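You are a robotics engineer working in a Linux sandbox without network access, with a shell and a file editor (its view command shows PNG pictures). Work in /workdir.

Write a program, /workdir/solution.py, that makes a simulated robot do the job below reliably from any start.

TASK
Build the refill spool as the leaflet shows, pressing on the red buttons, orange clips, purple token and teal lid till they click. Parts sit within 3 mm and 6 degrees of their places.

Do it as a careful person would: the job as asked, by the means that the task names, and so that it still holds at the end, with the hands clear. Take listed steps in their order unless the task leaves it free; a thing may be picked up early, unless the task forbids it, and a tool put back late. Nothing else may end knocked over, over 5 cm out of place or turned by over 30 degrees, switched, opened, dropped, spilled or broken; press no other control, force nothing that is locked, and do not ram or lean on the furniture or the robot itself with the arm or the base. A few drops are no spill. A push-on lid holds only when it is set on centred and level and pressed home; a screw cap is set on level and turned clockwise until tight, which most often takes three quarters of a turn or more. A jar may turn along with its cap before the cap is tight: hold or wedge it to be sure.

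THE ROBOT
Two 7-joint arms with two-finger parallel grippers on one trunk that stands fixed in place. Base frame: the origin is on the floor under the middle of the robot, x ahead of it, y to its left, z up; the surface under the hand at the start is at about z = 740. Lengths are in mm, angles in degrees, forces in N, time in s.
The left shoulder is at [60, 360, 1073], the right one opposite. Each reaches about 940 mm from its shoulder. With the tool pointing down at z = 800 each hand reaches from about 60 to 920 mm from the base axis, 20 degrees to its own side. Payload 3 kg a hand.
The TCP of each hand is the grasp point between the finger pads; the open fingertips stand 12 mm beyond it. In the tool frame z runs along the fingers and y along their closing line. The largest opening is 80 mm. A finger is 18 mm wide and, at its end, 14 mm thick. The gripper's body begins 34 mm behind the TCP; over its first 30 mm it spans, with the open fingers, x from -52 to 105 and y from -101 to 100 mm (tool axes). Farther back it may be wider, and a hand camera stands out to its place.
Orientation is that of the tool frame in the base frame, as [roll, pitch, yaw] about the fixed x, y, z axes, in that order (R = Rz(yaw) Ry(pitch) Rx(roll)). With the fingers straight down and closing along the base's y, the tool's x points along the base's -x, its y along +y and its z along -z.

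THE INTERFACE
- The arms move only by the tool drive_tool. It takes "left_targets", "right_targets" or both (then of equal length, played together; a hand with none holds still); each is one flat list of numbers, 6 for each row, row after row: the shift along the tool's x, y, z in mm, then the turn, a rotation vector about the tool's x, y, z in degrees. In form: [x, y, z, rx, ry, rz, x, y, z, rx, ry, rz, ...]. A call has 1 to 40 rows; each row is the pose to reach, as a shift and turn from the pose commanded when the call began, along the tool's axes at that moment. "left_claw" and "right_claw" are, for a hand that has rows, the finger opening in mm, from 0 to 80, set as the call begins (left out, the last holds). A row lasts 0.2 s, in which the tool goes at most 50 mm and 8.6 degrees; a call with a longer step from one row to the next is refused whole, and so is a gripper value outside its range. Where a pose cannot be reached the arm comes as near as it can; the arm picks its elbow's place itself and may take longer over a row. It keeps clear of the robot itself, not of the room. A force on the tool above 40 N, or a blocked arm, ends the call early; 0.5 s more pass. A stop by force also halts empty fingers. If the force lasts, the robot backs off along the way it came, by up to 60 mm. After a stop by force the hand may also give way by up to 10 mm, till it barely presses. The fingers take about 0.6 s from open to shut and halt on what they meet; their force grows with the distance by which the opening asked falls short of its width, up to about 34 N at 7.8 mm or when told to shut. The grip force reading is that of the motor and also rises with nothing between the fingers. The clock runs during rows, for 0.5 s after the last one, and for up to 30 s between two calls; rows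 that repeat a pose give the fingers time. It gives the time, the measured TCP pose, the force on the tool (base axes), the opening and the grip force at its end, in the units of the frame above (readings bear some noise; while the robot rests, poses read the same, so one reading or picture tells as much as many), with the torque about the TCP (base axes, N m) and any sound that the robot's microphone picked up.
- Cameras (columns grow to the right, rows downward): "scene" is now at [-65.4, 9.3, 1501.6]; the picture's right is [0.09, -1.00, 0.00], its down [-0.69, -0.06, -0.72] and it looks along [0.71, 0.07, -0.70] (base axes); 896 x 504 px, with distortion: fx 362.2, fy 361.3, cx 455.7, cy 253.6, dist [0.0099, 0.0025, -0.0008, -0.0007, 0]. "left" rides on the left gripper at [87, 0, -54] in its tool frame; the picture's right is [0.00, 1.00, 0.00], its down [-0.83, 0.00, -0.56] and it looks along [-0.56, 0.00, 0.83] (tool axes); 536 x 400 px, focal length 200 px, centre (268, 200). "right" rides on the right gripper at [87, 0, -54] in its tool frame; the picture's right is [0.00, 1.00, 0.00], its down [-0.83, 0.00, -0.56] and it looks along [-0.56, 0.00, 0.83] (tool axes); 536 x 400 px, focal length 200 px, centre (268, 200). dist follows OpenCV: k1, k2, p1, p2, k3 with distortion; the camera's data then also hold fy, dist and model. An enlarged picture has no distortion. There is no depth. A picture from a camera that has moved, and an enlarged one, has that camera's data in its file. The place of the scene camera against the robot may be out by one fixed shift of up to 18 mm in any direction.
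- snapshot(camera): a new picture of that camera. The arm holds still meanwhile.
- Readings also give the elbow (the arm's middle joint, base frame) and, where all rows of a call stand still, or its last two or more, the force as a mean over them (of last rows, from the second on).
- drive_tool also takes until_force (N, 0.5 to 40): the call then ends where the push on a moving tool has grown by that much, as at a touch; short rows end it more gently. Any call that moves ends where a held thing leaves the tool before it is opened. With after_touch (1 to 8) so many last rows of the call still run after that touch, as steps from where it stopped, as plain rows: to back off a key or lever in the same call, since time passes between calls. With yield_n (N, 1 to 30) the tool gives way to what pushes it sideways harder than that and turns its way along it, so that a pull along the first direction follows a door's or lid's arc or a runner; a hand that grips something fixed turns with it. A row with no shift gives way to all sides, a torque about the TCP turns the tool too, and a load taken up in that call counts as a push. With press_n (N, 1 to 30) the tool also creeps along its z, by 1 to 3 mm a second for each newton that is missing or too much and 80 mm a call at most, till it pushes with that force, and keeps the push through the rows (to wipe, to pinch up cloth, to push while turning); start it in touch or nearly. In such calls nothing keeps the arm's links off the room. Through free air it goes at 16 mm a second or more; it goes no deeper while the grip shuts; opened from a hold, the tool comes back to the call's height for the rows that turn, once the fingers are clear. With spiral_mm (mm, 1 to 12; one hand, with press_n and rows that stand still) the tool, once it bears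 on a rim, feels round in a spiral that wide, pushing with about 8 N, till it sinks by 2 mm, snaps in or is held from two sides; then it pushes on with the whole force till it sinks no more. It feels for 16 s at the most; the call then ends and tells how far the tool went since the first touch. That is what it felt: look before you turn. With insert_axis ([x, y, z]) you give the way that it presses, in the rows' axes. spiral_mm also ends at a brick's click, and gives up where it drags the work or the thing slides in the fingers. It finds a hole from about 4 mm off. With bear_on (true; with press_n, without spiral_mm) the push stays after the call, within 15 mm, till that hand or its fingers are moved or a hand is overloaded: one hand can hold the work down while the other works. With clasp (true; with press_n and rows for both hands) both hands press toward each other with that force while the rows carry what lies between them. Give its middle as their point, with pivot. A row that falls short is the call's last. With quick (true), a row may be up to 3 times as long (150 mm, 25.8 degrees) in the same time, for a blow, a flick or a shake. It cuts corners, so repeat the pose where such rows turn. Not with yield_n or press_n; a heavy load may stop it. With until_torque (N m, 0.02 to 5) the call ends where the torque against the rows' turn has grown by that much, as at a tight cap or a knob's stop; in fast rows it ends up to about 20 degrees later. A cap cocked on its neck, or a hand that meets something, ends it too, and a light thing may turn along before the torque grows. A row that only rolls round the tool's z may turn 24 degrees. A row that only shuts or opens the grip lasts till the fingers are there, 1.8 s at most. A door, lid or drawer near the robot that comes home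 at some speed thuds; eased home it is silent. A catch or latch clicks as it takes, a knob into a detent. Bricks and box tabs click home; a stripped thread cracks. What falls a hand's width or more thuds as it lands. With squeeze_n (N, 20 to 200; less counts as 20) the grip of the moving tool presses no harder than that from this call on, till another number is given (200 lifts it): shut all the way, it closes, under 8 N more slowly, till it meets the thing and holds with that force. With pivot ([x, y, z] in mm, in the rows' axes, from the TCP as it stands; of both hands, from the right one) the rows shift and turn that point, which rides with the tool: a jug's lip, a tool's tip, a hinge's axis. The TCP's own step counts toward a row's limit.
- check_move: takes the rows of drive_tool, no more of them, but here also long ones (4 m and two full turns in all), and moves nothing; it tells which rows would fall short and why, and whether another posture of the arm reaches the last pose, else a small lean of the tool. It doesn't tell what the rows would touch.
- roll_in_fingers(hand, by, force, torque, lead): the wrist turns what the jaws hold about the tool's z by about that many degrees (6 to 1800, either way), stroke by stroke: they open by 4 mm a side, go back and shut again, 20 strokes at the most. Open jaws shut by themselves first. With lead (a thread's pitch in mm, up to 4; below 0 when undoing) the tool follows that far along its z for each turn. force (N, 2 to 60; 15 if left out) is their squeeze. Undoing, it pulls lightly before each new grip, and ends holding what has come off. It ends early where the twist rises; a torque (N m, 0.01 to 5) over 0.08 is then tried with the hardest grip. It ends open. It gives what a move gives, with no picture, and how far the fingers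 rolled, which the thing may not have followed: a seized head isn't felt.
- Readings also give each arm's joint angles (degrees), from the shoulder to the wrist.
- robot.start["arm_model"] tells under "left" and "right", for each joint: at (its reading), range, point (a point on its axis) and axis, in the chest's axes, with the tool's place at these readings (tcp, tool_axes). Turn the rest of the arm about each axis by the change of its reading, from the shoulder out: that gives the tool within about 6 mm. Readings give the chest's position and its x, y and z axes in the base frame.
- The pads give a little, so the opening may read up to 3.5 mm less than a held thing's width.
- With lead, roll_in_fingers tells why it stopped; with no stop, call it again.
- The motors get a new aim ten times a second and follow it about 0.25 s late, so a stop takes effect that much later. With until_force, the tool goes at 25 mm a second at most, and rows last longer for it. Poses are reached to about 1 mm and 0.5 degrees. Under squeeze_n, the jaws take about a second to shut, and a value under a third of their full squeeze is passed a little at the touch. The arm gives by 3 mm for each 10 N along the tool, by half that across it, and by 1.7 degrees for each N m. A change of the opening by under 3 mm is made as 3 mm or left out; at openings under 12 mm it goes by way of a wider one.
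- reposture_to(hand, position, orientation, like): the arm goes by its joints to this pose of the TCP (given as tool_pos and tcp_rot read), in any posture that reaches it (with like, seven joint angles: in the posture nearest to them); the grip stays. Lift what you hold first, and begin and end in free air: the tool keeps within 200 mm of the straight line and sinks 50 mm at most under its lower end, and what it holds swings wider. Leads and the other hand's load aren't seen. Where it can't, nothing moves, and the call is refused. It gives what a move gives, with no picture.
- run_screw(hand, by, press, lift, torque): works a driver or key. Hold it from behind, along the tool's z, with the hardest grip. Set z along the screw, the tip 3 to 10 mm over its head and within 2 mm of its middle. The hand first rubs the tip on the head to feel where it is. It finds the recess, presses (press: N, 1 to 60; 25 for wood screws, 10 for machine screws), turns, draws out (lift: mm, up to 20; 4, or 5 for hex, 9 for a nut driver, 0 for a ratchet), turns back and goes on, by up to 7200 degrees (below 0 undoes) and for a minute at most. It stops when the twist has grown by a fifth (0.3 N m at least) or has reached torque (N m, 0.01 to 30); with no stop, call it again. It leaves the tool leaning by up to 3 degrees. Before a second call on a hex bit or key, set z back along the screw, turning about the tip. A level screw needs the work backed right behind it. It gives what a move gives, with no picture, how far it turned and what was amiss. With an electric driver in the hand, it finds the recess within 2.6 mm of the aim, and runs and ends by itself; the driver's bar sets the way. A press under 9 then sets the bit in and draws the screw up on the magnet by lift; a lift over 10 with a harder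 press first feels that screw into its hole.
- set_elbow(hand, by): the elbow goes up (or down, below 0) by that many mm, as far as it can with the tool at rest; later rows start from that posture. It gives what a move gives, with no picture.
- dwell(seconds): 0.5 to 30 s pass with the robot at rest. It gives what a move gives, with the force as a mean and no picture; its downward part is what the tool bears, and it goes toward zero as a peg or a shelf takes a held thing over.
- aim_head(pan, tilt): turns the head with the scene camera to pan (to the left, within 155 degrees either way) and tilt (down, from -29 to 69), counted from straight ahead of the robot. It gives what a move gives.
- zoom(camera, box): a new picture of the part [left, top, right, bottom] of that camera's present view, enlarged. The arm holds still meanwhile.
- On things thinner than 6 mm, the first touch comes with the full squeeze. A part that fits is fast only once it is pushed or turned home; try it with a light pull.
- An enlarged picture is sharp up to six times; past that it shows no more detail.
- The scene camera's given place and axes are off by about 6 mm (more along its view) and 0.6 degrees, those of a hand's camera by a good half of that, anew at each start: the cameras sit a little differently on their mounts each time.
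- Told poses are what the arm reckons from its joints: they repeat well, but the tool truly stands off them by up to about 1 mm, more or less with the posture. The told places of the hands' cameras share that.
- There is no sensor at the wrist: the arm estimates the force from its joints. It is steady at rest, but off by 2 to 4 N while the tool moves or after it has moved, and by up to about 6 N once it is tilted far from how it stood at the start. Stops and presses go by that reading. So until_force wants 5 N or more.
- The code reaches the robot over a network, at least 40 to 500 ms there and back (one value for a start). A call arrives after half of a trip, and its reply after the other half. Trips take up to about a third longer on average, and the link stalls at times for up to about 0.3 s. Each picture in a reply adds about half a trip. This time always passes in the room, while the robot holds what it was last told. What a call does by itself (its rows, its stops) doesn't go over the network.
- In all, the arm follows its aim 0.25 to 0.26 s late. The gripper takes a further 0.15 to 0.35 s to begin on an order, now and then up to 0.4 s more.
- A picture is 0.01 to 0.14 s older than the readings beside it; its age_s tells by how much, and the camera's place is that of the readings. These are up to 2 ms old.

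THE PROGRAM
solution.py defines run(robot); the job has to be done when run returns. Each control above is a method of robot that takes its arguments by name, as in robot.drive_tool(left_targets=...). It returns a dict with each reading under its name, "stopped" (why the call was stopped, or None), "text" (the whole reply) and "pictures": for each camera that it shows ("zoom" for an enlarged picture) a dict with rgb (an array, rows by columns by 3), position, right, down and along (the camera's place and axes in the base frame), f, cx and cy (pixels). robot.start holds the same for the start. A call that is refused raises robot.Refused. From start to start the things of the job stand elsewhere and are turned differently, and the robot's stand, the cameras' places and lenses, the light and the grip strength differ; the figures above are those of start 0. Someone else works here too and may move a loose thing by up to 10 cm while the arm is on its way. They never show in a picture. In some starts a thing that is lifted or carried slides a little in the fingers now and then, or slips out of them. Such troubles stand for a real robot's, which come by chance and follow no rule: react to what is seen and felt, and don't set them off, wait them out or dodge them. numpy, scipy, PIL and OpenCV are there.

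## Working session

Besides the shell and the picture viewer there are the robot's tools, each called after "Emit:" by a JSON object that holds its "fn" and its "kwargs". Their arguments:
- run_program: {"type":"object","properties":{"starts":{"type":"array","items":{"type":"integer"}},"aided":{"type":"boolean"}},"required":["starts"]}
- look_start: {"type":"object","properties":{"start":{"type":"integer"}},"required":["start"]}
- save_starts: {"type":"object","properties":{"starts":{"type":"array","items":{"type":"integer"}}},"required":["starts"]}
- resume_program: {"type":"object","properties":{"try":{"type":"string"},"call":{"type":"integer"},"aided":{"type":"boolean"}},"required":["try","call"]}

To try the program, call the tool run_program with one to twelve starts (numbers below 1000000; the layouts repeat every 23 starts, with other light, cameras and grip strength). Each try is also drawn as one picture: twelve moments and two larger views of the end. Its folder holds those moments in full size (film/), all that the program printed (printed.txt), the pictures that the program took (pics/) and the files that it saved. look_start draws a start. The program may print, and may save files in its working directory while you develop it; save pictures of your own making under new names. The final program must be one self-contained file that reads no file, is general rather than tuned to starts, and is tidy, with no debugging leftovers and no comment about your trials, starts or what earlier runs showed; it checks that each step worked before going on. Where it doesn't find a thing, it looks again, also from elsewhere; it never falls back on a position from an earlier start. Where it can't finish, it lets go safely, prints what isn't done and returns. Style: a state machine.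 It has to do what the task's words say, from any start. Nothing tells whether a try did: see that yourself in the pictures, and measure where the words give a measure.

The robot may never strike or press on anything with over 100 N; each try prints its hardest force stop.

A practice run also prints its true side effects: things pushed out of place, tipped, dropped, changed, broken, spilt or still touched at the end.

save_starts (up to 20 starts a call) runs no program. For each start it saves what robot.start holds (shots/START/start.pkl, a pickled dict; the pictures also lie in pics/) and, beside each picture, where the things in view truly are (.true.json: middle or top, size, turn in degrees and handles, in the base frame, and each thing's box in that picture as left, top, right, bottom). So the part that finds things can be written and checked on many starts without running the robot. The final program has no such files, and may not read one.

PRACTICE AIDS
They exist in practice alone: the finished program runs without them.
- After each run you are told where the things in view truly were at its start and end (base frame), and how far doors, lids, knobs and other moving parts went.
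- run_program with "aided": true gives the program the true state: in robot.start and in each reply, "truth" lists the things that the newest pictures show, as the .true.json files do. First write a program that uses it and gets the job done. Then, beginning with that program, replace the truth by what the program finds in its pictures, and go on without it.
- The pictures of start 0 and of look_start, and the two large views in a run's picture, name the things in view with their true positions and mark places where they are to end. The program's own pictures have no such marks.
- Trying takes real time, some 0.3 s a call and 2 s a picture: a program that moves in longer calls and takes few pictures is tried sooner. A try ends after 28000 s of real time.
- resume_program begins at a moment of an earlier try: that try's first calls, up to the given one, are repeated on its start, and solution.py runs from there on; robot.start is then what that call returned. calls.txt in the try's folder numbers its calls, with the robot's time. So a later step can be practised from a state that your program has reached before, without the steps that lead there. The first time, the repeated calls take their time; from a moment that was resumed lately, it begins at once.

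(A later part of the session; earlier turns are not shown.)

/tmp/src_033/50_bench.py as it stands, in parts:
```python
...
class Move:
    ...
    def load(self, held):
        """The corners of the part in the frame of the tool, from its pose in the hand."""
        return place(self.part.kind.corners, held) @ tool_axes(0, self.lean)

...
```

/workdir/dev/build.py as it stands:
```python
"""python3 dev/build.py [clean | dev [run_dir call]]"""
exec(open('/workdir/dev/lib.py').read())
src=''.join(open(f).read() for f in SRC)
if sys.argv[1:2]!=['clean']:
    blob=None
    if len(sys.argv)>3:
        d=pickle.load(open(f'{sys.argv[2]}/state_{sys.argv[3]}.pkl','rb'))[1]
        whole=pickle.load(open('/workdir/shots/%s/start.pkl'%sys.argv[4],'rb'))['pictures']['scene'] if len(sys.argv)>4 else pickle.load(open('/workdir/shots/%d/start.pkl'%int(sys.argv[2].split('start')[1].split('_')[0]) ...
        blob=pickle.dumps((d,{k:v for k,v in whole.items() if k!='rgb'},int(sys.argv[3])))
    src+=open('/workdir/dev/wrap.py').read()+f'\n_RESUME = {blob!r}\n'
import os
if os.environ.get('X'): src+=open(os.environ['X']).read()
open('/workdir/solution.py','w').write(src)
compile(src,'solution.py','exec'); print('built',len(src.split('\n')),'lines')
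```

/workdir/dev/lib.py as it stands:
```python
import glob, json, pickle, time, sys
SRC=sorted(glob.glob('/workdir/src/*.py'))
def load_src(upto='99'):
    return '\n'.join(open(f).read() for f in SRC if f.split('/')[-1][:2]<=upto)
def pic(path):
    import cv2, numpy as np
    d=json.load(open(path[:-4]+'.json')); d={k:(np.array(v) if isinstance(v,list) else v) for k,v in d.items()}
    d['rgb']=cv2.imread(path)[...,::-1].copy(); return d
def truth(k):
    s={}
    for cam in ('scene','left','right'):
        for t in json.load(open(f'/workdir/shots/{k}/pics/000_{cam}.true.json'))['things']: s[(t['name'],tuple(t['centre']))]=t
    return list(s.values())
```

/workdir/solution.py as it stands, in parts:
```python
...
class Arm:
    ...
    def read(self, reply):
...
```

Emit:
{"fn": "run_program", "kwargs": {"starts": [144,145,146,147,148,149], "aided": true}}

```text
start 144: the program ran to its end; ended at 1813 s after 938 calls; force stops 0; side effects: none; picture: runs/035_start144/film.png
truly, at the start (base frame, mm): post flange middle [778.0, 82.0, 771.0], turned -90.0 degrees; hub stave middle [622.0, 237.0, 763.0], turned -83.0 degrees; hub stave middle [639.0, 184.0, 763.0], turned -86.0 degrees; hub stave middle [650.0, 310.0, 763.0], turned -78.0 degrees; hub stave middle [641.0, 456.0, 763.0], turned -112.0 degrees; refill coil middle [795.0, 339.0, 762.0], turned -108.0 degrees; collar flange middle [786.0, -138.0, 748.0], turned -104.0 degrees; drier sleeve middle [830.0, 526.0, 771.0], turned -61.0 degrees; silica gel cartridge middle [948.0, 398.0, 766.0], turned -97.0 degrees; lock button middle [628.0, 116.0, 746.0], turned -94.0 degrees; lock button middle [598.0, 20.0, 746.0], turned -74.0 degrees; lock button middle [656.0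, 34.0, 746.0], turned -108.0 degrees; lock button middle [644.0, -111.0, 746.0], turned -101.0 degrees; vented lid middle [868.0, -321.0, 746.0], turned -60.0 degrees; strand clip middle [620.0, -159.0, 746.0], turned -88.0 degrees; strand clip middle [606.0, -215.0, 746.0], turned -94.0 degrees
truly, at the end (base frame, mm): post flange middle [723.0, 40.0, 771.0], turned -58.0 degrees; hub stave middle [743.0, 9.0, 767.0], turned -59.0 degrees; hub stave middle [755.0, 60.0, 767.0], turned 33.0 degrees; hub stave middle [704.0, 71.0, 767.0], turned 122.0 degrees; hub stave middle [693.0, 21.0, 767.0], turned -147.0 degrees; refill coil middle [724.0, 41.0, 766.0], turned 122.0 degrees; collar flange middle [723.0, 40.0, 798.0], turned -57.0 degrees; drier sleeve middle [724.0, 40.0, 785.0], turned -57.0 degrees; silica gel cartridge middle [724.0, 41.0, 784.0], turned 53.0 degrees; lock button middle [757.0, 62.0, 801.0], turned 179.0 degrees; lock button middle [745.0, 7.0, 801.0], turned -23.0 degrees; lock button middle [690.0, 19.0, 801.0], turned -91.0 degrees; lock button middle [702.0, 74.0, 801.0], turned -84.0 degrees; vented lid middle [724.0, 40.0, 819.0], turned -56.0 degrees; strand clip middle [683.0, 101.0, 801.0], turned -56.0 degrees; strand clip middle [764.0, -21.0, 801.0], turned -58.0 degrees
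Setback: the post flange is not where it was seen
Setback: test drop
Setback: test drop
Setback: test drop
Setback: a part has slipped out of the left hand
Setback: the refill coil has slid in the fingers
Setback: a part has slipped out of the left hand
Setback: test drop
Setback: test drop
Setback: test drop
Setback: a part has slipped out of the right hand
fitted 16 of 16

start 145: the program ran to its end; ended at 1173 s after 631 calls; force stops 0; side effects: none; picture: runs/035_start145/film.png
truly, at the start (base frame, mm): post flange middle [822.0, 108.0, 771.0], turned -95.0 degrees; hub stave middle [649.0, 184.0, 763.0], turned -97.0 degrees; hub stave middle [669.0, 255.0, 763.0], turned -109.0 degrees; hub stave middle [613.0, 360.0, 763.0], turned -77.0 degrees; hub stave middle [627.0, 434.0, 763.0], turned -61.0 degrees; refill coil middle [811.0, 330.0, 762.0], turned -108.0 degrees; collar flange middle [829.0, -121.0, 748.0], turned -96.0 degrees; drier sleeve middle [773.0, 510.0, 771.0], turned -80.0 degrees; silica gel cartridge middle [852.0, 510.0, 766.0], turned -106.0 degrees; lock button middle [613.0, 92.0, 746.0], turned -70.0 degrees; lock button middle [584.0, 13.0, 746.0], turned -59.0 degrees; lock button middle [635.0, 26.0, 746.0], turned -55.0 degrees; lock button middle [697.0, -111.0, 746.0], turned -94.0 degrees; vented lid middle [873.0, -299.0, 746.0], turned -88.0 degrees; strand clip middle [698.0, -254.0, 746.0], turned -52.0 degrees; strand clip middle [661.0, -162.0, 746.0], turned -54.0 degrees
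truly, at the end (base frame, mm): post flange middle [721.0, 48.0, 771.0], turned -67.0 degrees; hub stave middle [736.0, 14.0, 767.0], turned -67.0 degrees; hub stave middle [707.0, 83.0, 767.0], turned 111.0 degrees; hub stave middle [755.0, 63.0, 767.0], turned 23.0 degrees; hub stave middle [687.0, 34.0, 767.0], turned -157.0 degrees; refill coil middle [720.0, 49.0, 766.0], turned -156.0 degrees; collar flange middle [721.0, 48.0, 798.0], turned -68.0 degrees; drier sleeve middle [722.0, 49.0, 785.0], turned -88.0 degrees; silica gel cartridge middle [722.0, 48.0, 784.0], turned -128.0 degrees; lock button middle [706.0, 85.0, 801.0], turned -108.0 degrees; lock button middle [737.0, 11.0, 801.0], turned 8.0 degrees; lock button middle [758.0, 64.0, 801.0], turned -33.0 degrees; lock button middle [684.0, 33.0, 801.0], turned -117.0 degrees; vented lid middle [722.0, 49.0, 819.0], turned -68.0 degrees; strand clip middle [693.0, 116.0, 801.0], turned -67.0 degrees; strand clip middle [749.0, -19.0, 801.0], turned -68.0 degrees
Setback: test drop
Setback: test drop
fitted 16 of 16

start 146: the program ran to its end; ended at 1667 s after 807 calls; force stops 1, the hardest at 42 N; side effects: none; picture: runs/035_start146/film.png
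truly, at the start (base frame, mm): post flange middle [761.0, 106.0, 771.0], turned -80.0 degrees; hub stave middle [608.0, 235.0, 763.0], turned -90.0 degrees; hub stave middle [669.0, 311.0, 763.0], turned -68.0 degrees; hub stave middle [681.0, 244.0, 763.0], turned -99.0 degrees; hub stave middle [667.0, 438.0, 763.0], turned -96.0 degrees; refill coil middle [837.0, 330.0, 762.0], turned -115.0 degrees; collar flange middle [781.0, -112.0, 748.0], turned -96.0 degrees; drier sleeve middle [749.0, 513.0, 771.0], turned -71.0 degrees; silica gel cartridge middle [864.0, 482.0, 766.0], turned -119.0 degrees; lock button middle [629.0, 110.0, 746.0], turned -59.0 degrees; lock button middle [604.0, 34.0, 746.0], turned -57.0 degrees; lock button middle [606.0, -57.0, 746.0], turned -95.0 degrees; lock button middle [649.0, -127.0, 746.0], turned -93.0 degrees; vented lid middle [821.0, -299.0, 746.0], turned -66.0 degrees; strand clip middle [610.0, -196.0, 746.0], turned -107.0 degrees; strand clip middle [604.0, -283.0, 746.0], turned -114.0 degrees
truly, at the end (base frame, mm): post flange middle [709.0, 61.0, 771.0], turned -62.0 degrees; hub stave middle [692.0, 94.0, 767.0], turned 118.0 degrees; hub stave middle [742.0, 79.0, 767.0], turned 27.0 degrees; hub stave middle [727.0, 29.0, 767.0], turned -61.0 degrees; hub stave middle [677.0, 44.0, 767.0], turned -152.0 degrees; refill coil middle [709.0, 62.0, 766.0], turned -152.0 degrees; collar flange middle [709.0, 62.0, 798.0], turned -61.0 degrees; drier sleeve middle [709.0, 62.0, 785.0], turned -72.0 degrees; silica gel cartridge middle [710.0, 62.0, 785.0], turned -121.0 degrees; lock button middle [690.0, 97.0, 801.0], turned -52.0 degrees; lock button middle [745.0, 80.0, 801.0], turned -120.0 degrees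; lock button middle [674.0, 42.0, 801.0], turned 173.0 degrees; lock button middle [729.0, 26.0, 801.0], turned -86.0 degrees; vented lid middle [709.0, 62.0, 819.0], turned 179.0 degrees; strand clip middle [744.0, -2.0, 801.0], turned -61.0 degrees; strand clip middle [673.0, 126.0, 801.0], turned -61.0 degrees
Setback: test drop
Setback: test drop
Setback: test drop
Setback: test drop
Setback: test drop
Setback: test drop
fitted 16 of 16

start 147: the program ran to its end; ended at 1478 s after 870 calls; force stops 0; side effects: none; picture: runs/035_start147/film.png
truly, at the start (base frame, mm): post flange middle [775.0, 109.0, 771.0], turned -102.0 degrees; hub stave middle [604.0, 246.0, 763.0], turned -100.0 degrees; hub stave middle [602.0, 296.0, 763.0], turned -90.0 degrees; hub stave middle [630.0, 369.0, 763.0], turned -76.0 degrees; hub stave middle [612.0, 444.0, 763.0], turned -67.0 degrees; refill coil middle [780.0, 332.0, 762.0], turned -111.0 degrees; collar flange middle [826.0, -150.0, 748.0], turned -89.0 degrees; drier sleeve middle [700.0, 492.0, 771.0], turned -69.0 degrees; silica gel cartridge middle [924.0, 394.0, 766.0], turned -108.0 degrees; lock button middle [598.0, 175.0, 746.0], turned -101.0 degrees; lock button middle [656.0, -90.0, 746.0], turned -69.0 degrees; lock button middle [610.0, -52.0, 746.0], turned -125.0 degrees; lock button middle [617.0, -98.0, 746.0], turned -118.0 degrees; vented lid middle [735.0, -338.0, 746.0], turned -96.0 degrees; strand clip middle [595.0, -167.0, 746.0], turned -111.0 degrees; strand clip middle [643.0, -229.0, 746.0], turned -74.0 degrees
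truly, at the end (base frame, mm): post flange middle [708.0, 46.0, 771.0], turned -71.0 degrees; hub stave middle [696.0, 81.0, 767.0], turned 108.0 degrees; hub stave middle [743.0, 59.0, 767.0], turned 20.0 degrees; hub stave middle [674.0, 34.0, 767.0], turned -160.0 degrees; hub stave middle [721.0, 12.0, 767.0], turned -70.0 degrees; refill coil middle [708.0, 47.0, 766.0], turned -161.0 degrees; collar flange middle [708.0, 46.0, 798.0], turned -70.0 degrees; drier sleeve middle [709.0, 46.0, 785.0], turned -64.0 degrees; silica gel cartridge middle [709.0, 46.0, 785.0], turned -101.0 degrees; lock button middle [670.0, 33.0, 801.0], turned 172.0 degrees; lock button middle [695.0, 84.0, 801.0], turned -65.0 degrees; lock button middle [746.0, 60.0, 801.0], turned -121.0 degrees; lock button middle [721.0, 9.0, 801.0], turned -55.0 degrees; vented lid middle [709.0, 46.0, 819.0], turned -70.0 degrees; strand clip middle [683.0, 115.0, 801.0], turned -70.0 degrees; strand clip middle [733.0, -23.0, 801.0], turned -71.0 degrees
Setback: test drop
Setback: test drop
Setback: test drop
Setback: test drop
Setback: test drop
Setback: test drop
Setback: a part has slipped out of the right hand
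Setback: test drop
fitted 16 of 16

start 148: the program ran to its end; ended at 1537 s after 932 calls; force stops 0; side effects: none; picture: runs/035_start148/film.png
truly, at the start (base frame, mm): post flange middle [783.0, 130.0, 771.0], turned -92.0 degrees; hub stave middle [614.0, 172.0, 763.0], turned -89.0 degrees; hub stave middle [627.0, 303.0, 763.0], turned -102.0 degrees; hub stave middle [721.0, 439.0, 763.0], turned -95.0 degrees; hub stave middle [656.0, 372.0, 763.0], turned -60.0 degrees; refill coil middle [847.0, 348.0, 762.0], turned -89.0 degrees; collar flange middle [762.0, -127.0, 748.0], turned -106.0 degrees; drier sleeve middle [735.0, 525.0, 771.0], turned -96.0 degrees; silica gel cartridge middle [825.0, 471.0, 766.0], turned -105.0 degrees; lock button middle [598.0, 132.0, 746.0], turned -74.0 degrees; lock button middle [622.0, 3.0, 746.0], turned -111.0 degrees; lock button middle [624.0, 46.0, 746.0], turned -105.0 degrees; lock button middle [603.0, -139.0, 746.0], turned -54.0 degrees; vented lid middle [903.0, -303.0, 746.0], turned -88.0 degrees; strand clip middle [595.0, -199.0, 746.0], turned -74.0 degrees; strand clip middle [763.0, -301.0, 746.0], turned -59.0 degrees
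truly, at the end (base frame, mm): post flange middle [711.0, 60.0, 771.0], turned -61.0 degrees; hub stave middle [694.0, 92.0, 767.0], turned 119.0 degrees; hub stave middle [679.0, 42.0, 767.0], turned -151.0 degrees; hub stave middle [744.0, 78.0, 767.0], turned 29.0 degrees; hub stave middle [730.0, 28.0, 767.0], turned -61.0 degrees; refill coil middle [712.0, 60.0, 766.0], turned -62.0 degrees; collar flange middle [711.0, 60.0, 798.0], turned -61.0 degrees; drier sleeve middle [712.0, 60.0, 785.0], turned -98.0 degrees; silica gel cartridge middle [713.0, 60.0, 784.0], turned -106.0 degrees; lock button middle [731.0, 25.0, 801.0], turned -74.0 degrees; lock button middle [746.0, 80.0, 801.0], turned -141.0 degrees; lock button middle [692.0, 95.0, 801.0], turned 17.0 degrees; lock button middle [676.0, 41.0, 801.0], turned -71.0 degrees; vented lid middle [712.0, 60.0, 819.0], turned -61.0 degrees; strand clip middle [676.0, 124.0, 801.0], turned -60.0 degrees; strand clip middle [746.0, -4.0, 801.0], turned -62.0 degrees
Setback: test drop
Setback: test drop
Setback: test drop
Setback: test drop
Setback: test drop
Setback: test drop
fitted 16 of 16

start 149: the program ran to its end; ended at 2045 s after 1005 calls; force stops 0; side effects: none; picture: runs/035_start149/film.png
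truly, at the start (base frame, mm): post flange middle [764.0, 91.0, 771.0], turned -112.0 degrees; hub stave middle [614.0, 254.0, 763.0], turned -112.0 degrees; hub stave middle [596.0, 313.0, 763.0], turned -84.0 degrees; hub stave middle [722.0, 444.0, 763.0], turned -88.0 degrees; hub stave middle [649.0, 361.0, 763.0], turned -93.0 degrees; refill coil middle [787.0, 329.0, 762.0], turned -96.0 degrees; collar flange middle [803.0, -145.0, 748.0], turned -85.0 degrees; drier sleeve middle [731.0, 508.0, 771.0], turned -117.0 degrees; silica gel cartridge middle [936.0, 501.0, 766.0], turned -117.0 degrees; lock button middle [593.0, 132.0, 746.0], turned -97.0 degrees; lock button middle [591.0, 72.0, 746.0], turned -68.0 degrees; lock button middle [595.0, -11.0, 746.0], turned -115.0 degrees; lock button middle [621.0, -144.0, 746.0], turned -120.0 degrees; vented lid middle [896.0, -327.0, 746.0], turned -70.0 degrees; strand clip middle [586.0, -228.0, 746.0], turned -115.0 degrees; strand clip middle [673.0, -199.0, 746.0], turned -113.0 degrees
truly, at the end (base frame, mm): post flange middle [709.0, 29.0, 771.0], turned -81.0 degrees; hub stave middle [673.0, 24.0, 767.0], turned -172.0 degrees; hub stave middle [715.0, -7.0, 767.0], turned -81.0 degrees; hub stave middle [703.0, 66.0, 767.0], turned 98.0 degrees; hub stave middle [745.0, 35.0, 767.0], turned 9.0 degrees; refill coil middle [708.0, 29.0, 766.0], turned -80.0 degrees; collar flange middle [708.0, 30.0, 798.0], turned -81.0 degrees; drier sleeve middle [708.0, 30.0, 785.0], turned -141.0 degrees; silica gel cartridge middle [709.0, 30.0, 784.0], turned -122.0 degrees; lock button middle [669.0, 23.0, 801.0], turned -113.0 degrees; lock button middle [702.0, 69.0, 801.0], turned -103.0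 degrees; lock button middle [748.0, 36.0, 801.0], turned -105.0 degrees; lock button middle [715.0, -10.0, 802.0], turned -92.0 degrees; vented lid middle [708.0, 30.0, 819.0], turned -21.0 degrees; strand clip middle [697.0, 102.0, 801.0], turned -82.0 degrees; strand clip middle [719.0, -42.0, 801.0], turned -82.0 degrees
Setback: test drop
Setback: test drop
Setback: the hub stave has slid in the fingers
Setback: the refill coil has been moved
Setback: test drop
Setback: test drop
Setback: test drop
Setback: test drop
Setback: test drop
Setback: test drop
fitted 16 of 16
```

```bash
cd /workdir && grep -n "limit at" runs/035_*/log.txt | cut -c1-200; for r in runs/035_*; do echo "== $r"; grep "DROP\|slipped out\|recognise:" $r/log.txt | sed -E 's/  */ /g; s/ at \[[^]]*\] -> \[[^]]*\]//; s/mid //; s/ \([0-9.]+s\)//' | cut -c1-110 | awk '/DROP|slipped/{printf "\n%s", $0; next} {sub(/ recognise:/,""); printf " |%s", $0} END{print ""}' | cut -c1-330; done
```

```text
runs/035_start146/log.txt:902:    #477 t1031 l n35 {'until_force': 15} [692.8  97.7 806.6] yaw115.2 F [-3.3  1.1  4.5] w 14.3 el1244 stopped in row 6 (left hand): the force on the tool passed its limi
== runs/035_start144

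DROP hub stave at [ -5.09 117.95 43.6 ] k 17 | tilt 0 [722.3 162.13 763.21] q [np.float64(0.88), np.float64(0.82), np.float64(0.63)] proud inf
DROP hub stave at [51.14 4.23 76.6 ] k 23 | tilt 1 [773.36 51.91 767.31] q [np.float64(0.86), np.float64(0.82), np.float64(0.76)] proud inf
DROP refill coil at [ 47.76 184.08 29.8 ] k 10 | tilt 0 [768.81 230.05 762.17] q [np.float64(0.85), np.float64(0.88), np.float64(0.89)] proud inf
 SETBACK a part has slipped out of the left hand | tilt 0 [762.9 227.65 762.18] q [np.float64(0.85), np.float64(0.91)] proud inf
 SETBACK a part has slipped out of the left hand | tilt 2 [742.09 166.45 764.99] q [np.float64(0.81), np.float64(0.83), np.float64(0.89)] proud inf
DROP collar flange at [ 59.93 -175.05 62.7 ] k 2 | tilt 0 [ 783.96 -129.62 748.25] q [np.float64(0.93), np.float64(0.95)] proud inf
DROP lock button at [-75.36 -22.04 77.1 ] k 14 | tilt 1 [639.88 29.48 800.99] q [np.float64(1.0), np.float64(1.0), np.float64(0.99)] proud inf
DROP silica gel cartridge at [-12.18 35.15 91.5 ] k 23 | tilt 89 [664.53 198.94 761.75] q [np.float64(0.68), np.float64(0.75)] proud inf | tilt 0 [633.26 268.82 767.03] q [np.float64(0.84), np.float64(0.83)] proud inf
 SETBACK a part has slipped out of the right hand | tilt 0 [ 670.73 -155.29 745.79] q [np.float64(0.99), np.float64(0.98)] proud inf 
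== runs/035_start145

DROP hub stave at [ -1.38 109.43 47.4 ] k 12 | tilt 0 [726.13 156.83 762.89] q [np.float64(0.79), np.float64(0.9), np.float64(0.81)] proud inf
DROP hub stave at [ 29.06 -15.16 77.6 ] k 24 | tilt 0 [751.09 32.98 766.88] q [np.float64(0.89), np.float64(0.54), np.float64(0.91)] proud inf
== runs/035_start146

DROP hub stave at [-36.89 -16.62 80.6 ] k 25 | tilt 1 [676.52 44.37 767.11] q [np.float64(0.59), np.float64(0.89), np.float64(0.79)] proud 0.1
DROP hub stave at [-42.37 75.06 77.9 ] k 18 | tilt 0 [669.95 138.89 767.35] q [np.float64(0.92), np.float64(0.47), np.float64(0.75)] proud inf
DROP collar flange at [ 29.44 -73.14 76.9 ] k 15 | tilt 26 [745.51 -30.17 785.51] q [np.float64(0.89), np.float64(0.98), np.float64(0.9)] proud inf | tilt 0 [ 784.77 -150.8 748.52] q [np.float64(0.96), np.float64(0.95), np.float64(0.92)] proud inf
DROP lock button at [-44.29 -75.38 69.5 ] k 17 | tilt 1 [659.17 -5.53 800.94] q [np.float64(1.0), np.float64(1.0), np.float64(1.0)] proud inf
DROP lock button at [-63.93 -59.81 69.3 ] k 15 | tilt 0 [607.76 -29.98 746.7 ] q [np.float64(1.0), np.float64(0.94), np.float64(1.0)] proud inf
DROP vented lid at [ -27.74 -124.01 68.6 ] k 18 | tilt 1 [680.21 -60.93 746.78] q [np.float64(0.97), np.float64(0.87), np.float64(0.79)] proud inf
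== runs/035_start147

DROP hub stave at [-10.69 84.09 76.8 ] k 20 | tilt 1 [700.68 128.76 768.3 ] q [np.float64(0.86), np.float64(0.83), np.float64(0.87)] proud inf
DROP hub stave at [-16.07 135.44 40.3 ] k 4 | tilt 1 [696.87 180.45 763.51] q [np.float64(0.91), np.float64(0.71), np.float64(0.76)] proud inf
DROP collar flange at [ 103.07 -172.92 54. ] k 4 | tilt 0 [ 813.15 -127.94 749.03] q [np.float64(0.93), np.float64(0.96), np.float64(0.97)] proud inf
DROP lock button at [-18.65 -39.07 81.2 ] k 23 | tilt 3 [685.3 5.75 801.54] q [np.float64(0.79), np.float64(0.99), np.float64(0.84)] proud inf
DROP lock button at [ 24.52 -85.31 69.2 ] k 19 | tilt 89 [720.1 -77.95 748.78] q [np.float64(0.66), np.float64(0.78), np.float64(0.71)] proud inf | tilt 180 [ 784.68 -180.64 747.26] q [np.float64(1.0), np.float64(1.0), np.float64(1.0)] proud inf | tilt 90 [ 770.05 -225.84 748.58] q [np.float64(0.98), np.float64(0.95), np.float64
DROP silica gel cartridge at [-29.12 135.28 56.6 ] k 17 | tilt 0 [678.59 181.86 767.71] q [np.float64(0.92), np.float64(0.86)] proud inf
 SETBACK a part has slipped out of the right hand | tilt 1 [ 791.18 -224.57 747.45] q [np.float64(0.92), np.float64(0.98), np.float64(0.98)] proud inf
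DROP purple token at [-66.32 -23.31 77.8 ] k 25 | tilt 0 [643.79 22.87 801.8 ] q [np.float64(0.96), np.float64(0.96), np.float64(0.89)] proud 1.7
== runs/035_start148

DROP hub stave at [-34.89 -18.95 79.6 ] k 25 | tilt 0 [678.46 42.47 767. ] q [np.float64(0.58), np.float64(0.88), np.float64(0.69)] proud -0.2
DROP hub stave at [55.18 77.69 66.7 ] k 21 | tilt 91 [797.94 145.92 750.75] q [np.float64(0.54), np.float64(0.57), np.float64(0.7)] proud inf | tilt 90 [702.71 189.29 750.85] q [np.float64(0.78), np.float64(0.41), np.float64(0.72)] proud inf | tilt 0 [621.95 270.11 763.03] q [np.float64(0.88), np.float64(0.74), np.float64(0.88)]
DROP collar flange at [ 20.43 -78.39 76.9 ] k 15 | at [773.39 -28.44 746.3 ] -> None | tilt 1 [713.79 62.39 749.47] q [np.float64(0.68), np.float64(0.77), np.float64(0.69)] proud inf
DROP lock button at [-72.33 -45.7 69.3 ] k 16 | tilt 3 [640.59 16.99 800.69] q [np.float64(0.87), np.float64(0.99), np.float64(0.86)] proud inf
DROP lock button at [-86.14 -10.83 69.3 ] k 15 | tilt 87 [598.12 44.22 747.62] q [np.float64(0.88), np.float64(0.68), np.float64(0.67)] proud inf | tilt 180 [634.23 271.53 746.07] q [np.float64(0.49), np.float64(1.0), np.float64(1.0)] proud inf | tilt 90 [622.19 243.61 747.55] q [np.float64(1.0), np.float64(0.7), np.float64(0.99
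DROP vented lid at [ 60.32 -111.12 69.1 ] k 18 | tilt 0 [772.67 -49.39 746.78] q [np.float64(0.97), np.float64(0.92), np.float64(0.98)] proud inf
== runs/035_start149

DROP hub stave at [53.87 24.54 77.2 ] k 22 | tilt 0 [764.52 57.16 767.1 ] q [np.float64(0.93), np.float64(0.79), np.float64(0.86)] proud inf
DROP hub stave at [46.08 78.49 47.2 ] k 18 | tilt 90 [755.17 145.4 750.84] q [np.float64(0.48), np.float64(0.48), np.float64(0.74)] proud inf | tilt 93 [585.48 515.06 750.33] q [np.float64(0.87), np.float64(0.78), np.float64(0.55)] proud inf | tilt 0 [619.44 359.91 762.72] q [np.float64(0.82), np.float64(0.85), np.float64(0.66)]
DROP refill coil at [ 41.21 164.36 43.2 ] k 8 | tilt 0 [752.25 192.1 762.03] q [np.float64(0.79), np.float64(0.86), np.float64(0.89)] proud inf
DROP lock button at [-54.17 53.27 68.1 ] k 11 | tilt 1 [655.92 83.06 800.59] q [np.float64(0.84), np.float64(0.91), np.float64(0.82)] proud inf 
DROP lock button at [-24.18 60.12 77.6 ] k 21 | tilt 0 [691.53 90.48 800.26] q [np.float64(0.86), np.float64(0.98), np.float64(0.96)] proud inf
DROP drier sleeve at [ 35.09 138.82 48.4 ] k 18 | tilt 0 [743.89 166.57 771.42] q [np.float64(0.88), np.float64(0.92), np.float64(0.87)] proud inf
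DROP vented lid at [ -8.53 -18.47 93.5 ] k 24 | tilt 1 [700.72 7.1 822.56] q [np.float64(0.67), np.float64(0.86), np.float64(0.83)] proud inf
DROP strand clip at [ -3.79 -117.15 68.6 ] k 18 | tilt 90 [716.78 -88.32 752.24] q [np.float64(0.83), np.float64(0.98), np.float64(0.83)] proud inf | tilt 89 [ 723.58 -179.5 752.26] q [np.float64(0.86), np.float64(1.0), np.float64(0.82)] proud inf | tilt 3 [ 739.97 -208.04 746.51] q [np.float64(0.95), np.float64(1.0), np.float64
```

```bash
cd /workdir && sed -n '884,912p' runs/035_start146/log.txt | grep -v zoom | sed -e 's/  */ /g' -e "s/'until_force'/uf/" | cut -c1-190; echo; grep -n "== press.*button" runs/035_start149/log.txt; awk '/== (fit|press).*button/{p=1} /== check/{p=0} p' runs/035_start149/log.txt | grep "until_force\|== press\|snap\|spiral" | sed -e 's/  */ /g' -e "s/'until_force'/uf/" -e 's/stopped in.*//' | cut -c1-150 | tail -32
```

```text
 refine: lock button q1.00 [605.59 150.64 740.1 -0.1 0. 0. ] d [-0.04 -0.15 0. 0. 0. 0. ] 
 #467 t1014 l n6 {uf: 8} [606.2 150.7 754.9] yaw120.0 F [-0.6 -0.6 1.7] w 31.5 el1273 
 #468 t1015 l n1 {'left_claw': 0.0} [606.1 150.7 754.6] yaw120.0 F [-0.8 -0.7 1.6] w 14.3 el1273 
 refine: lock button q0.78 [ -0.32 -0.36 -14.32 -120.1 0. -0.16] d [-0.64 -0.36 0.18 0. 0. -0.16] 
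== fit #469 t1015 lock button
 route: lift [55. 68. 69. 69. 69. 77. 80. 81. 81.] len 100 of 100 
 #470 t1019 l n5 [605.8 150.8 809.4] yaw120.0 F [-0.7 0.6 -1.1] w 14.3 el1305 
 #471 t1021 l n7 [690.1 97.4 835.5] yaw115.7 F [-1.6 0.4 -0.3] w 14.3 el1260 
 stayed: q0.78
 stayed: q0.77
 locate: spool q0.76 [708.84 62.67 740.1 -64.68] d [ 0.99 0.98 0. -0.33] 
 #474 t1024 l n4 [692. 98.7 835.6] yaw115.3 F [-1. 0.4 -0.2] w 14.3 el1259 
 #475 t1026 l n4 [691.7 98.9 820.5] yaw115.3 F [-0.2 0.2 1.6] w 14.3 el1252 
 #476 t1029 l n8 {uf: 10} [692. 98.9 809.5] yaw115.3 F [-3.6 1.1 9.2] w 14.3 el1246 
 #477 t1031 l n35 {uf: 15} [692.8 97.7 806.6] yaw115.2 F [-3.3 1.1 4.5] w 14.3 el1244 stopped in row 6 (left hand): the force on the tool passed its limit at 42 N (the readings are from afte
 #478 t1032 l n1 [692.8 97.7 806.6] yaw115.2 F [-1.1 0. 2.4] w 14.3 el1244 
 #479 t1034 l n35 {uf: 22} [692.8 97.7 806.6] yaw115.2 F [-3.5 0.4 4.4] w 14.3 el1243 stopped in row 7 (left hand): FORCE; the commanded pose now lies on the row's line, as far along as the 
 #480 t1036 l n1 [692.8 97.7 806.6] yaw115.2 F [-3.3 0.5 4.3] w 14.3 el1243 
 #481 t1038 l n35 {uf: 22} [692.8 97.7 806.6] yaw115.2 F [-1.8 0.9 4.9] w 14.3 el1244 stopped in row 7 (left hand): FORCE; the commanded pose now lies on the row's line, as far along as the 
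 #482 t1039 l n1 [692.9 97.7 806.6] yaw115.2 F [-2. 0.5 5.3] w 14.3 el1244 
 #483 t1042 l n35 {uf: 30} [693. 97.7 806.5] yaw115.2 F [-4.6 1.9 5.4] w 14.3 el1243 stopped in row 9 (left hand): FORCE; the commanded pose now lies on the row's line, as far along as the t
 #484 t1043 l n1 [693. 97.7 806.5] yaw115.2 F [-5.5 2.4 6.3] w 14.3 el1243 
 #485 t1045 l n1 {'left_claw': 25.0} [692.9 97.7 806.5] yaw115.2 F [-0.8 1.1 0.1] w 25.5 el1244 
 #486 t1048 l n5 [693.8 97.9 845.4] yaw115.2 F [-0.4 0.2 -1.1] w 25.5 el1263 
 fit: proud 0.9 

893:== press #480 t1026 lock button
1031:== press #564 t1188 lock button
1081:== press #594 t1239 lock button
1133:== press #626 t1294 lock button
 #466 t1004 r n6 {uf: 8} [ 620.2 -143.1 754.6] yaw-90.1 F [ 1.1 -0.3 1.8] w 31.1 el1265 
 #475 t1019 r n8 {uf: 10} [715.6 -10.8 810. ] yaw-82.2 F [2.7 0.4 5.4] w 13.9 el1193 
 #476 t1020 r n3 {uf: 10} [716. -10.6 809.9] yaw-82.2 F [ 1.9 -0.7 9.8] w 13.9 el1193 
 #477 t1022 r n35 {uf: 15} [715.5 -11.1 808.8] yaw-82.3 F [2.6 0.3 5.1] w 13.9 el1193 heard: snap 
== press #480 t1026 lock button
 #482 t1031 r n10 {uf: 8} [714.5 -11.1 819.5] yaw-82.3 F [2.2 0. 1.1] w 0.0 el1199 
 #483 t1033 r n5 {uf: 8} [714.5 -11.1 819.5] yaw-82.3 F [1.8 0.1 1.9] w 0.0 el1199 
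 #526 t1115 l n6 {uf: 8} [692.1 90.8 808.3] yaw150.2 F [-0.4 0.7 1. ] w 31.5 el1243 
 #530 t1129 l n8 {uf: 8} [664.9 240.4 756. ] yaw150.2 F [ 0.7 -0.5 0.6] w 13.9 el1258 
 #531 t1130 l n1 {uf: 8} [665. 240.3 756. ] yaw150.2 F [-1.1 0.1 5.1] w 13.9 el1257 
 #543 t1152 l n6 {uf: 8} [665.1 241.1 753.6] yaw164.8 F [0.9 0. 0.2] w 30.9 el1256 
 #552 t1167 l n8 {uf: 10} [669.4 22.4 814.5] yaw-171.3 F [-0.3 0.1 0.6] w 13.9 el1239 
 #553 t1169 l n5 {uf: 10} [669.5 22.2 809.7] yaw-171.3 F [0.3 0.5 0.9] w 13.9 el1236 
 #554 t1171 l n3 {uf: 10} [669.5 22.2 809.7] yaw-171.3 F [0.2 0.3 1.5] w 13.9 el1236 
 #555 t1173 l n35 {uf: 15} [669.6 22.3 809.8] yaw-171.3 F [ 1.9 -0.9 0.5] w 13.9 el1236 
 #557 t1176 l n35 {uf: 22} [669.7 22.4 809.7] yaw-171.3 F [0.6 0.2 1. ] w 13.9 el1236 
 #559 t1179 l n35 {uf: 22} [669.7 22.3 809.6] yaw-171.3 F [0.9 0.9 2.9] w 13.9 el1236 
 #561 t1183 l n35 {uf: 30} [669.8 22.1 808.4] yaw-171.3 F [-0.5 1.6 4.1] w 13.9 el1236 heard: snap 
== press #564 t1188 lock button
 #566 t1193 l n10 {uf: 8} [669.4 21.1 819.5] yaw-171.3 F [0.4 0.3 1.2] w 0.0 el1241 
 #567 t1194 l n5 {uf: 8} [669.5 21. 819.5] yaw-171.3 F [ 1.1 -0.5 1. ] w 0.0 el1241 
 #590 t1233 l n8 {uf: 10} [703. 66.6 809.6] yaw99.0 F [0.6 0.5 7.8] w 13.9 el1228 
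 #591 t1235 l n35 {uf: 15} [702.7 66.7 808.6] yaw99.1 F [ 0.5 -0.1 1.2] w 13.9 el1226 heard: snap 
== press #594 t1239 lock button
 #596 t1243 l n10 {uf: 8} [702.6 67.3 819.2] yaw99.0 F [-0.6 0.5 1.6] w 0.0 el1232 
 #597 t1245 l n5 {uf: 8} [702.6 67.2 819.2] yaw99.0 F [-0.6 0.6 2. ] w 0.0 el1232 
 #620 t1284 l n8 {uf: 10} [749.1 33.5 810.1] yaw-170.6 F [0. 2.5 7.2] w 13.9 el1167 
 #621 t1286 l n35 {uf: 15} [749.1 33.5 810.1] yaw-170.6 F [-0.1 1.4 3.2] w 13.9 el1168 
 #623 t1290 l n35 {uf: 22} [748.9 33.8 808.9] yaw-170.6 F [1.5 0.2 1.1] w 13.9 el1168 heard: snap 
== press #626 t1294 lock button
 #628 t1299 l n10 {uf: 8} [748.2 33.4 819.3] yaw-170.5 F [0. 0.3 1.8] w 0.0 el1174 
 #629 t1301 l n5 {uf: 8} [748.2 33.4 819.3] yaw-170.5 F [-0.3 -0.1 1.9] w 0.0 el1174 
```

```bash
cd /workdir && sed -n '913,935p' runs/035_start146/log.txt | grep -v zoom | sed -e 's/  */ /g' -e "s/'until_force'/uf/" -e 's/; the commanded.*//' | cut -c1-190; python3 - <<'EOF'
import pickle
f=open('/workdir/runs/035_start146/rec.pkl','rb')
for i in range(480):
    r=pickle.load(f)
    if i in (476,477): print(i,r[2].get('heard'),r[2]['text'][-420:].replace('\n',' | '))
EOF
```

```text
== press #486 t1048 lock button
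 #487 t1049 l n4 {'left_claw': 0.0} [691.7 97.8 829.2] yaw115.2 F [-1. -0.6 1.5] w 0.0 el1256 
 #488 t1052 l n10 {uf: 8} [691.8 98.7 821.1] yaw115.2 F [0.2 0.4 1.5] w 0.0 el1252 stopped in row 8 (left hand): FORCE
 #489 t1054 l n5 {uf: 8} [692. 98.6 821.1] yaw115.2 F [-0.4 0.2 1.4] w 0.0 el1252 stopped in row 3 (left hand): FORCE
 #490 t1056 l n35 {uf: 15} [692.1 98.4 821.1] yaw115.3 F [ 0.1 -0.7 1.2] w 0.0 el1252 stopped in row 6 (left hand): FORCE
 #491 t1057 l n1 [692.1 98.4 821.1] yaw115.3 F [ 0.3 -0.8 1. ] w 0.0 el1252 
 #492 t1059 l n35 {uf: 22} [692.2 98.4 819.9] yaw115.3 F [-0.5 0.6 0.9] w 0.0 el1252 heard: snap stopped in row 7 (left hand): FORCE
 #493 t1060 l n1 [691.7 98.4 820.2] yaw115.3 F [ 0.5 0.8 -0.8] w 0.0 el1252 
 #494 t1062 l n5 [691.6 98.2 849.9] yaw115.3 F [-0.8 -0.3 -2. ] w 0.0 el1267 
== check #494 t1062 lock button
 #495 t1064 l n4 {'left_claw': 80.0} [691.7 99.1 882.3] yaw115.3 F [ 0.1 -0.4 -0.4] w 80.1 el1280 
 locate: spool q0.84 [709.06 62.41 740.1 -64.77] d [ 0.22 -0.26 0. -0.08] 
 refine: lock button q1.00 [692.49 98.98 794.1 -4.77 0. 0. ] d [0.49 0.38 0. 0. 0. 0. ] 
== survey #497 t1064 lock button
 #498 t1068 l n4 [691.4 99.2 890.6] yaw115.3 F [ 0.2 -0.8 -2.1] w 80.1 el1284 
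 #499 t1072 l n16 [380.4 550.7 998.6] yaw179.8 F [ 0.1 -1.4 -0.4] w 80.1 el1391 
 locate: spool q0.71 [709.49 62.7 740.1 -64.6 ] d [0.44 0.29 0. 0.16] 
 take_stock: slee(752,515,0) lid(819,-300,-6) cart(865,484,0) toke(695,-290,0) clip(603,-284,64) clip(609,-196,75) butt(595,-14,-0) butt(609,-29,120) 
 map_table: 361 tops [400.] 
476 None t_contact_force: [-1.4, -0.6, -0.8] | right_ft_torque: [0.09, -0.1, 0.02] | right_width: 80.1 | right_gripper_force: 0.1 | right_joint angles: [-11.9, -26.8, -19.4, 155.7, -11.1, 50.4, -22.3] | right_elbow: [-17.0, -372.2, 1390.0] | left joints allow a turn about the tool's z of: [190.0, -190.0] | chest position: [-0.4, -0.1, 1073.0] | chest axes: [[1.0, 0.0, 0.0003], [0.0, 1.0, 0.0], [-0.0003, 0.0, 1.0]] | head pan, tilt: [1.9, 44.1]
477 None [-17.0, -372.2, 1390.0] | left joints allow a turn about the tool's z of: [190.0, -190.0] | chest position: [-0.3, -0.1, 1073.0] | chest axes: [[1.0, 0.0, 0.0001], [0.0, 1.0, 0.0], [-0.0001, 0.0, 1.0]] | head pan, tilt: [1.9, 44.1] | stops so far: 1, the hardest at 42 N | stopped in row 6 (left hand): the force on the tool passed its limit at 42 N (the readings are from after the stop); the commanded pose is now the measured one
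```

```bash
cd /workdir && python3 dev/build.py clean && awk 'length>104{print FILENAME": "FNR": "length}' solution.py; python3 -m pyflakes solution.py 2>&1 | head; python3 - <<'EOF'
import ast,re,collections
src=open('/workdir/solution.py').read(); t=ast.parse(src)
words=collections.Counter(re.findall(r'[A-Za-z_]\w*',src))
defs=set()
for n in ast.walk(t):
    if isinstance(n,(ast.FunctionDef,ast.ClassDef)): defs.add(n.name)
    elif isinstance(n,ast.Name) and isinstance(n.ctx,ast.Store): defs.add(n.id)
    elif isinstance(n,ast.Attribute) and isinstance(n.ctx,ast.Store): defs.add(n.attr)
    elif isinstance(n,ast.alias): defs.add((n.asname or n.name).split('.')[0])
print('named once:',sorted(d for d in defs if words[d]<2))
for f in ast.walk(t):
    if isinstance(f,ast.FunctionDef):
        loads={n.id for n in ast.walk(f) if isinstance(n,ast.Name) and isinstance(n.ctx,ast.Load)}
        st={n.id for n in ast.walk(f) if isinstance(n,ast.Name) and isinstance(n.ctx,ast.Store)}|{a.arg for a in f.args.args}
        u=st-loads-{'_','self'}
        if u: print('unused in',f.name,u)
print(re.findall(r'(?i).*\b(?:debug|todo|trial run|start \d|truth|pickle|open\().*',src))
EOF
grep -n "print(" solution.py; wc -l solution.py
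```

```text
built 1913 lines
python3.13: No module named pyflakes
named once: ['__post_init__', 'check', 'give_up', 'measure', 'pick', 'recover', 'set_down', 'survey']
unused in fit {'move'}
[]
1483:                print("Setback:", setback)
1725:                print(f"Not done: the {kind.name} has clicked in, but does not sit true.")
1902:        print("Not done:", ", ".join(seat.kind.name for seat in self.bench.seats))
1912 solution.py
```

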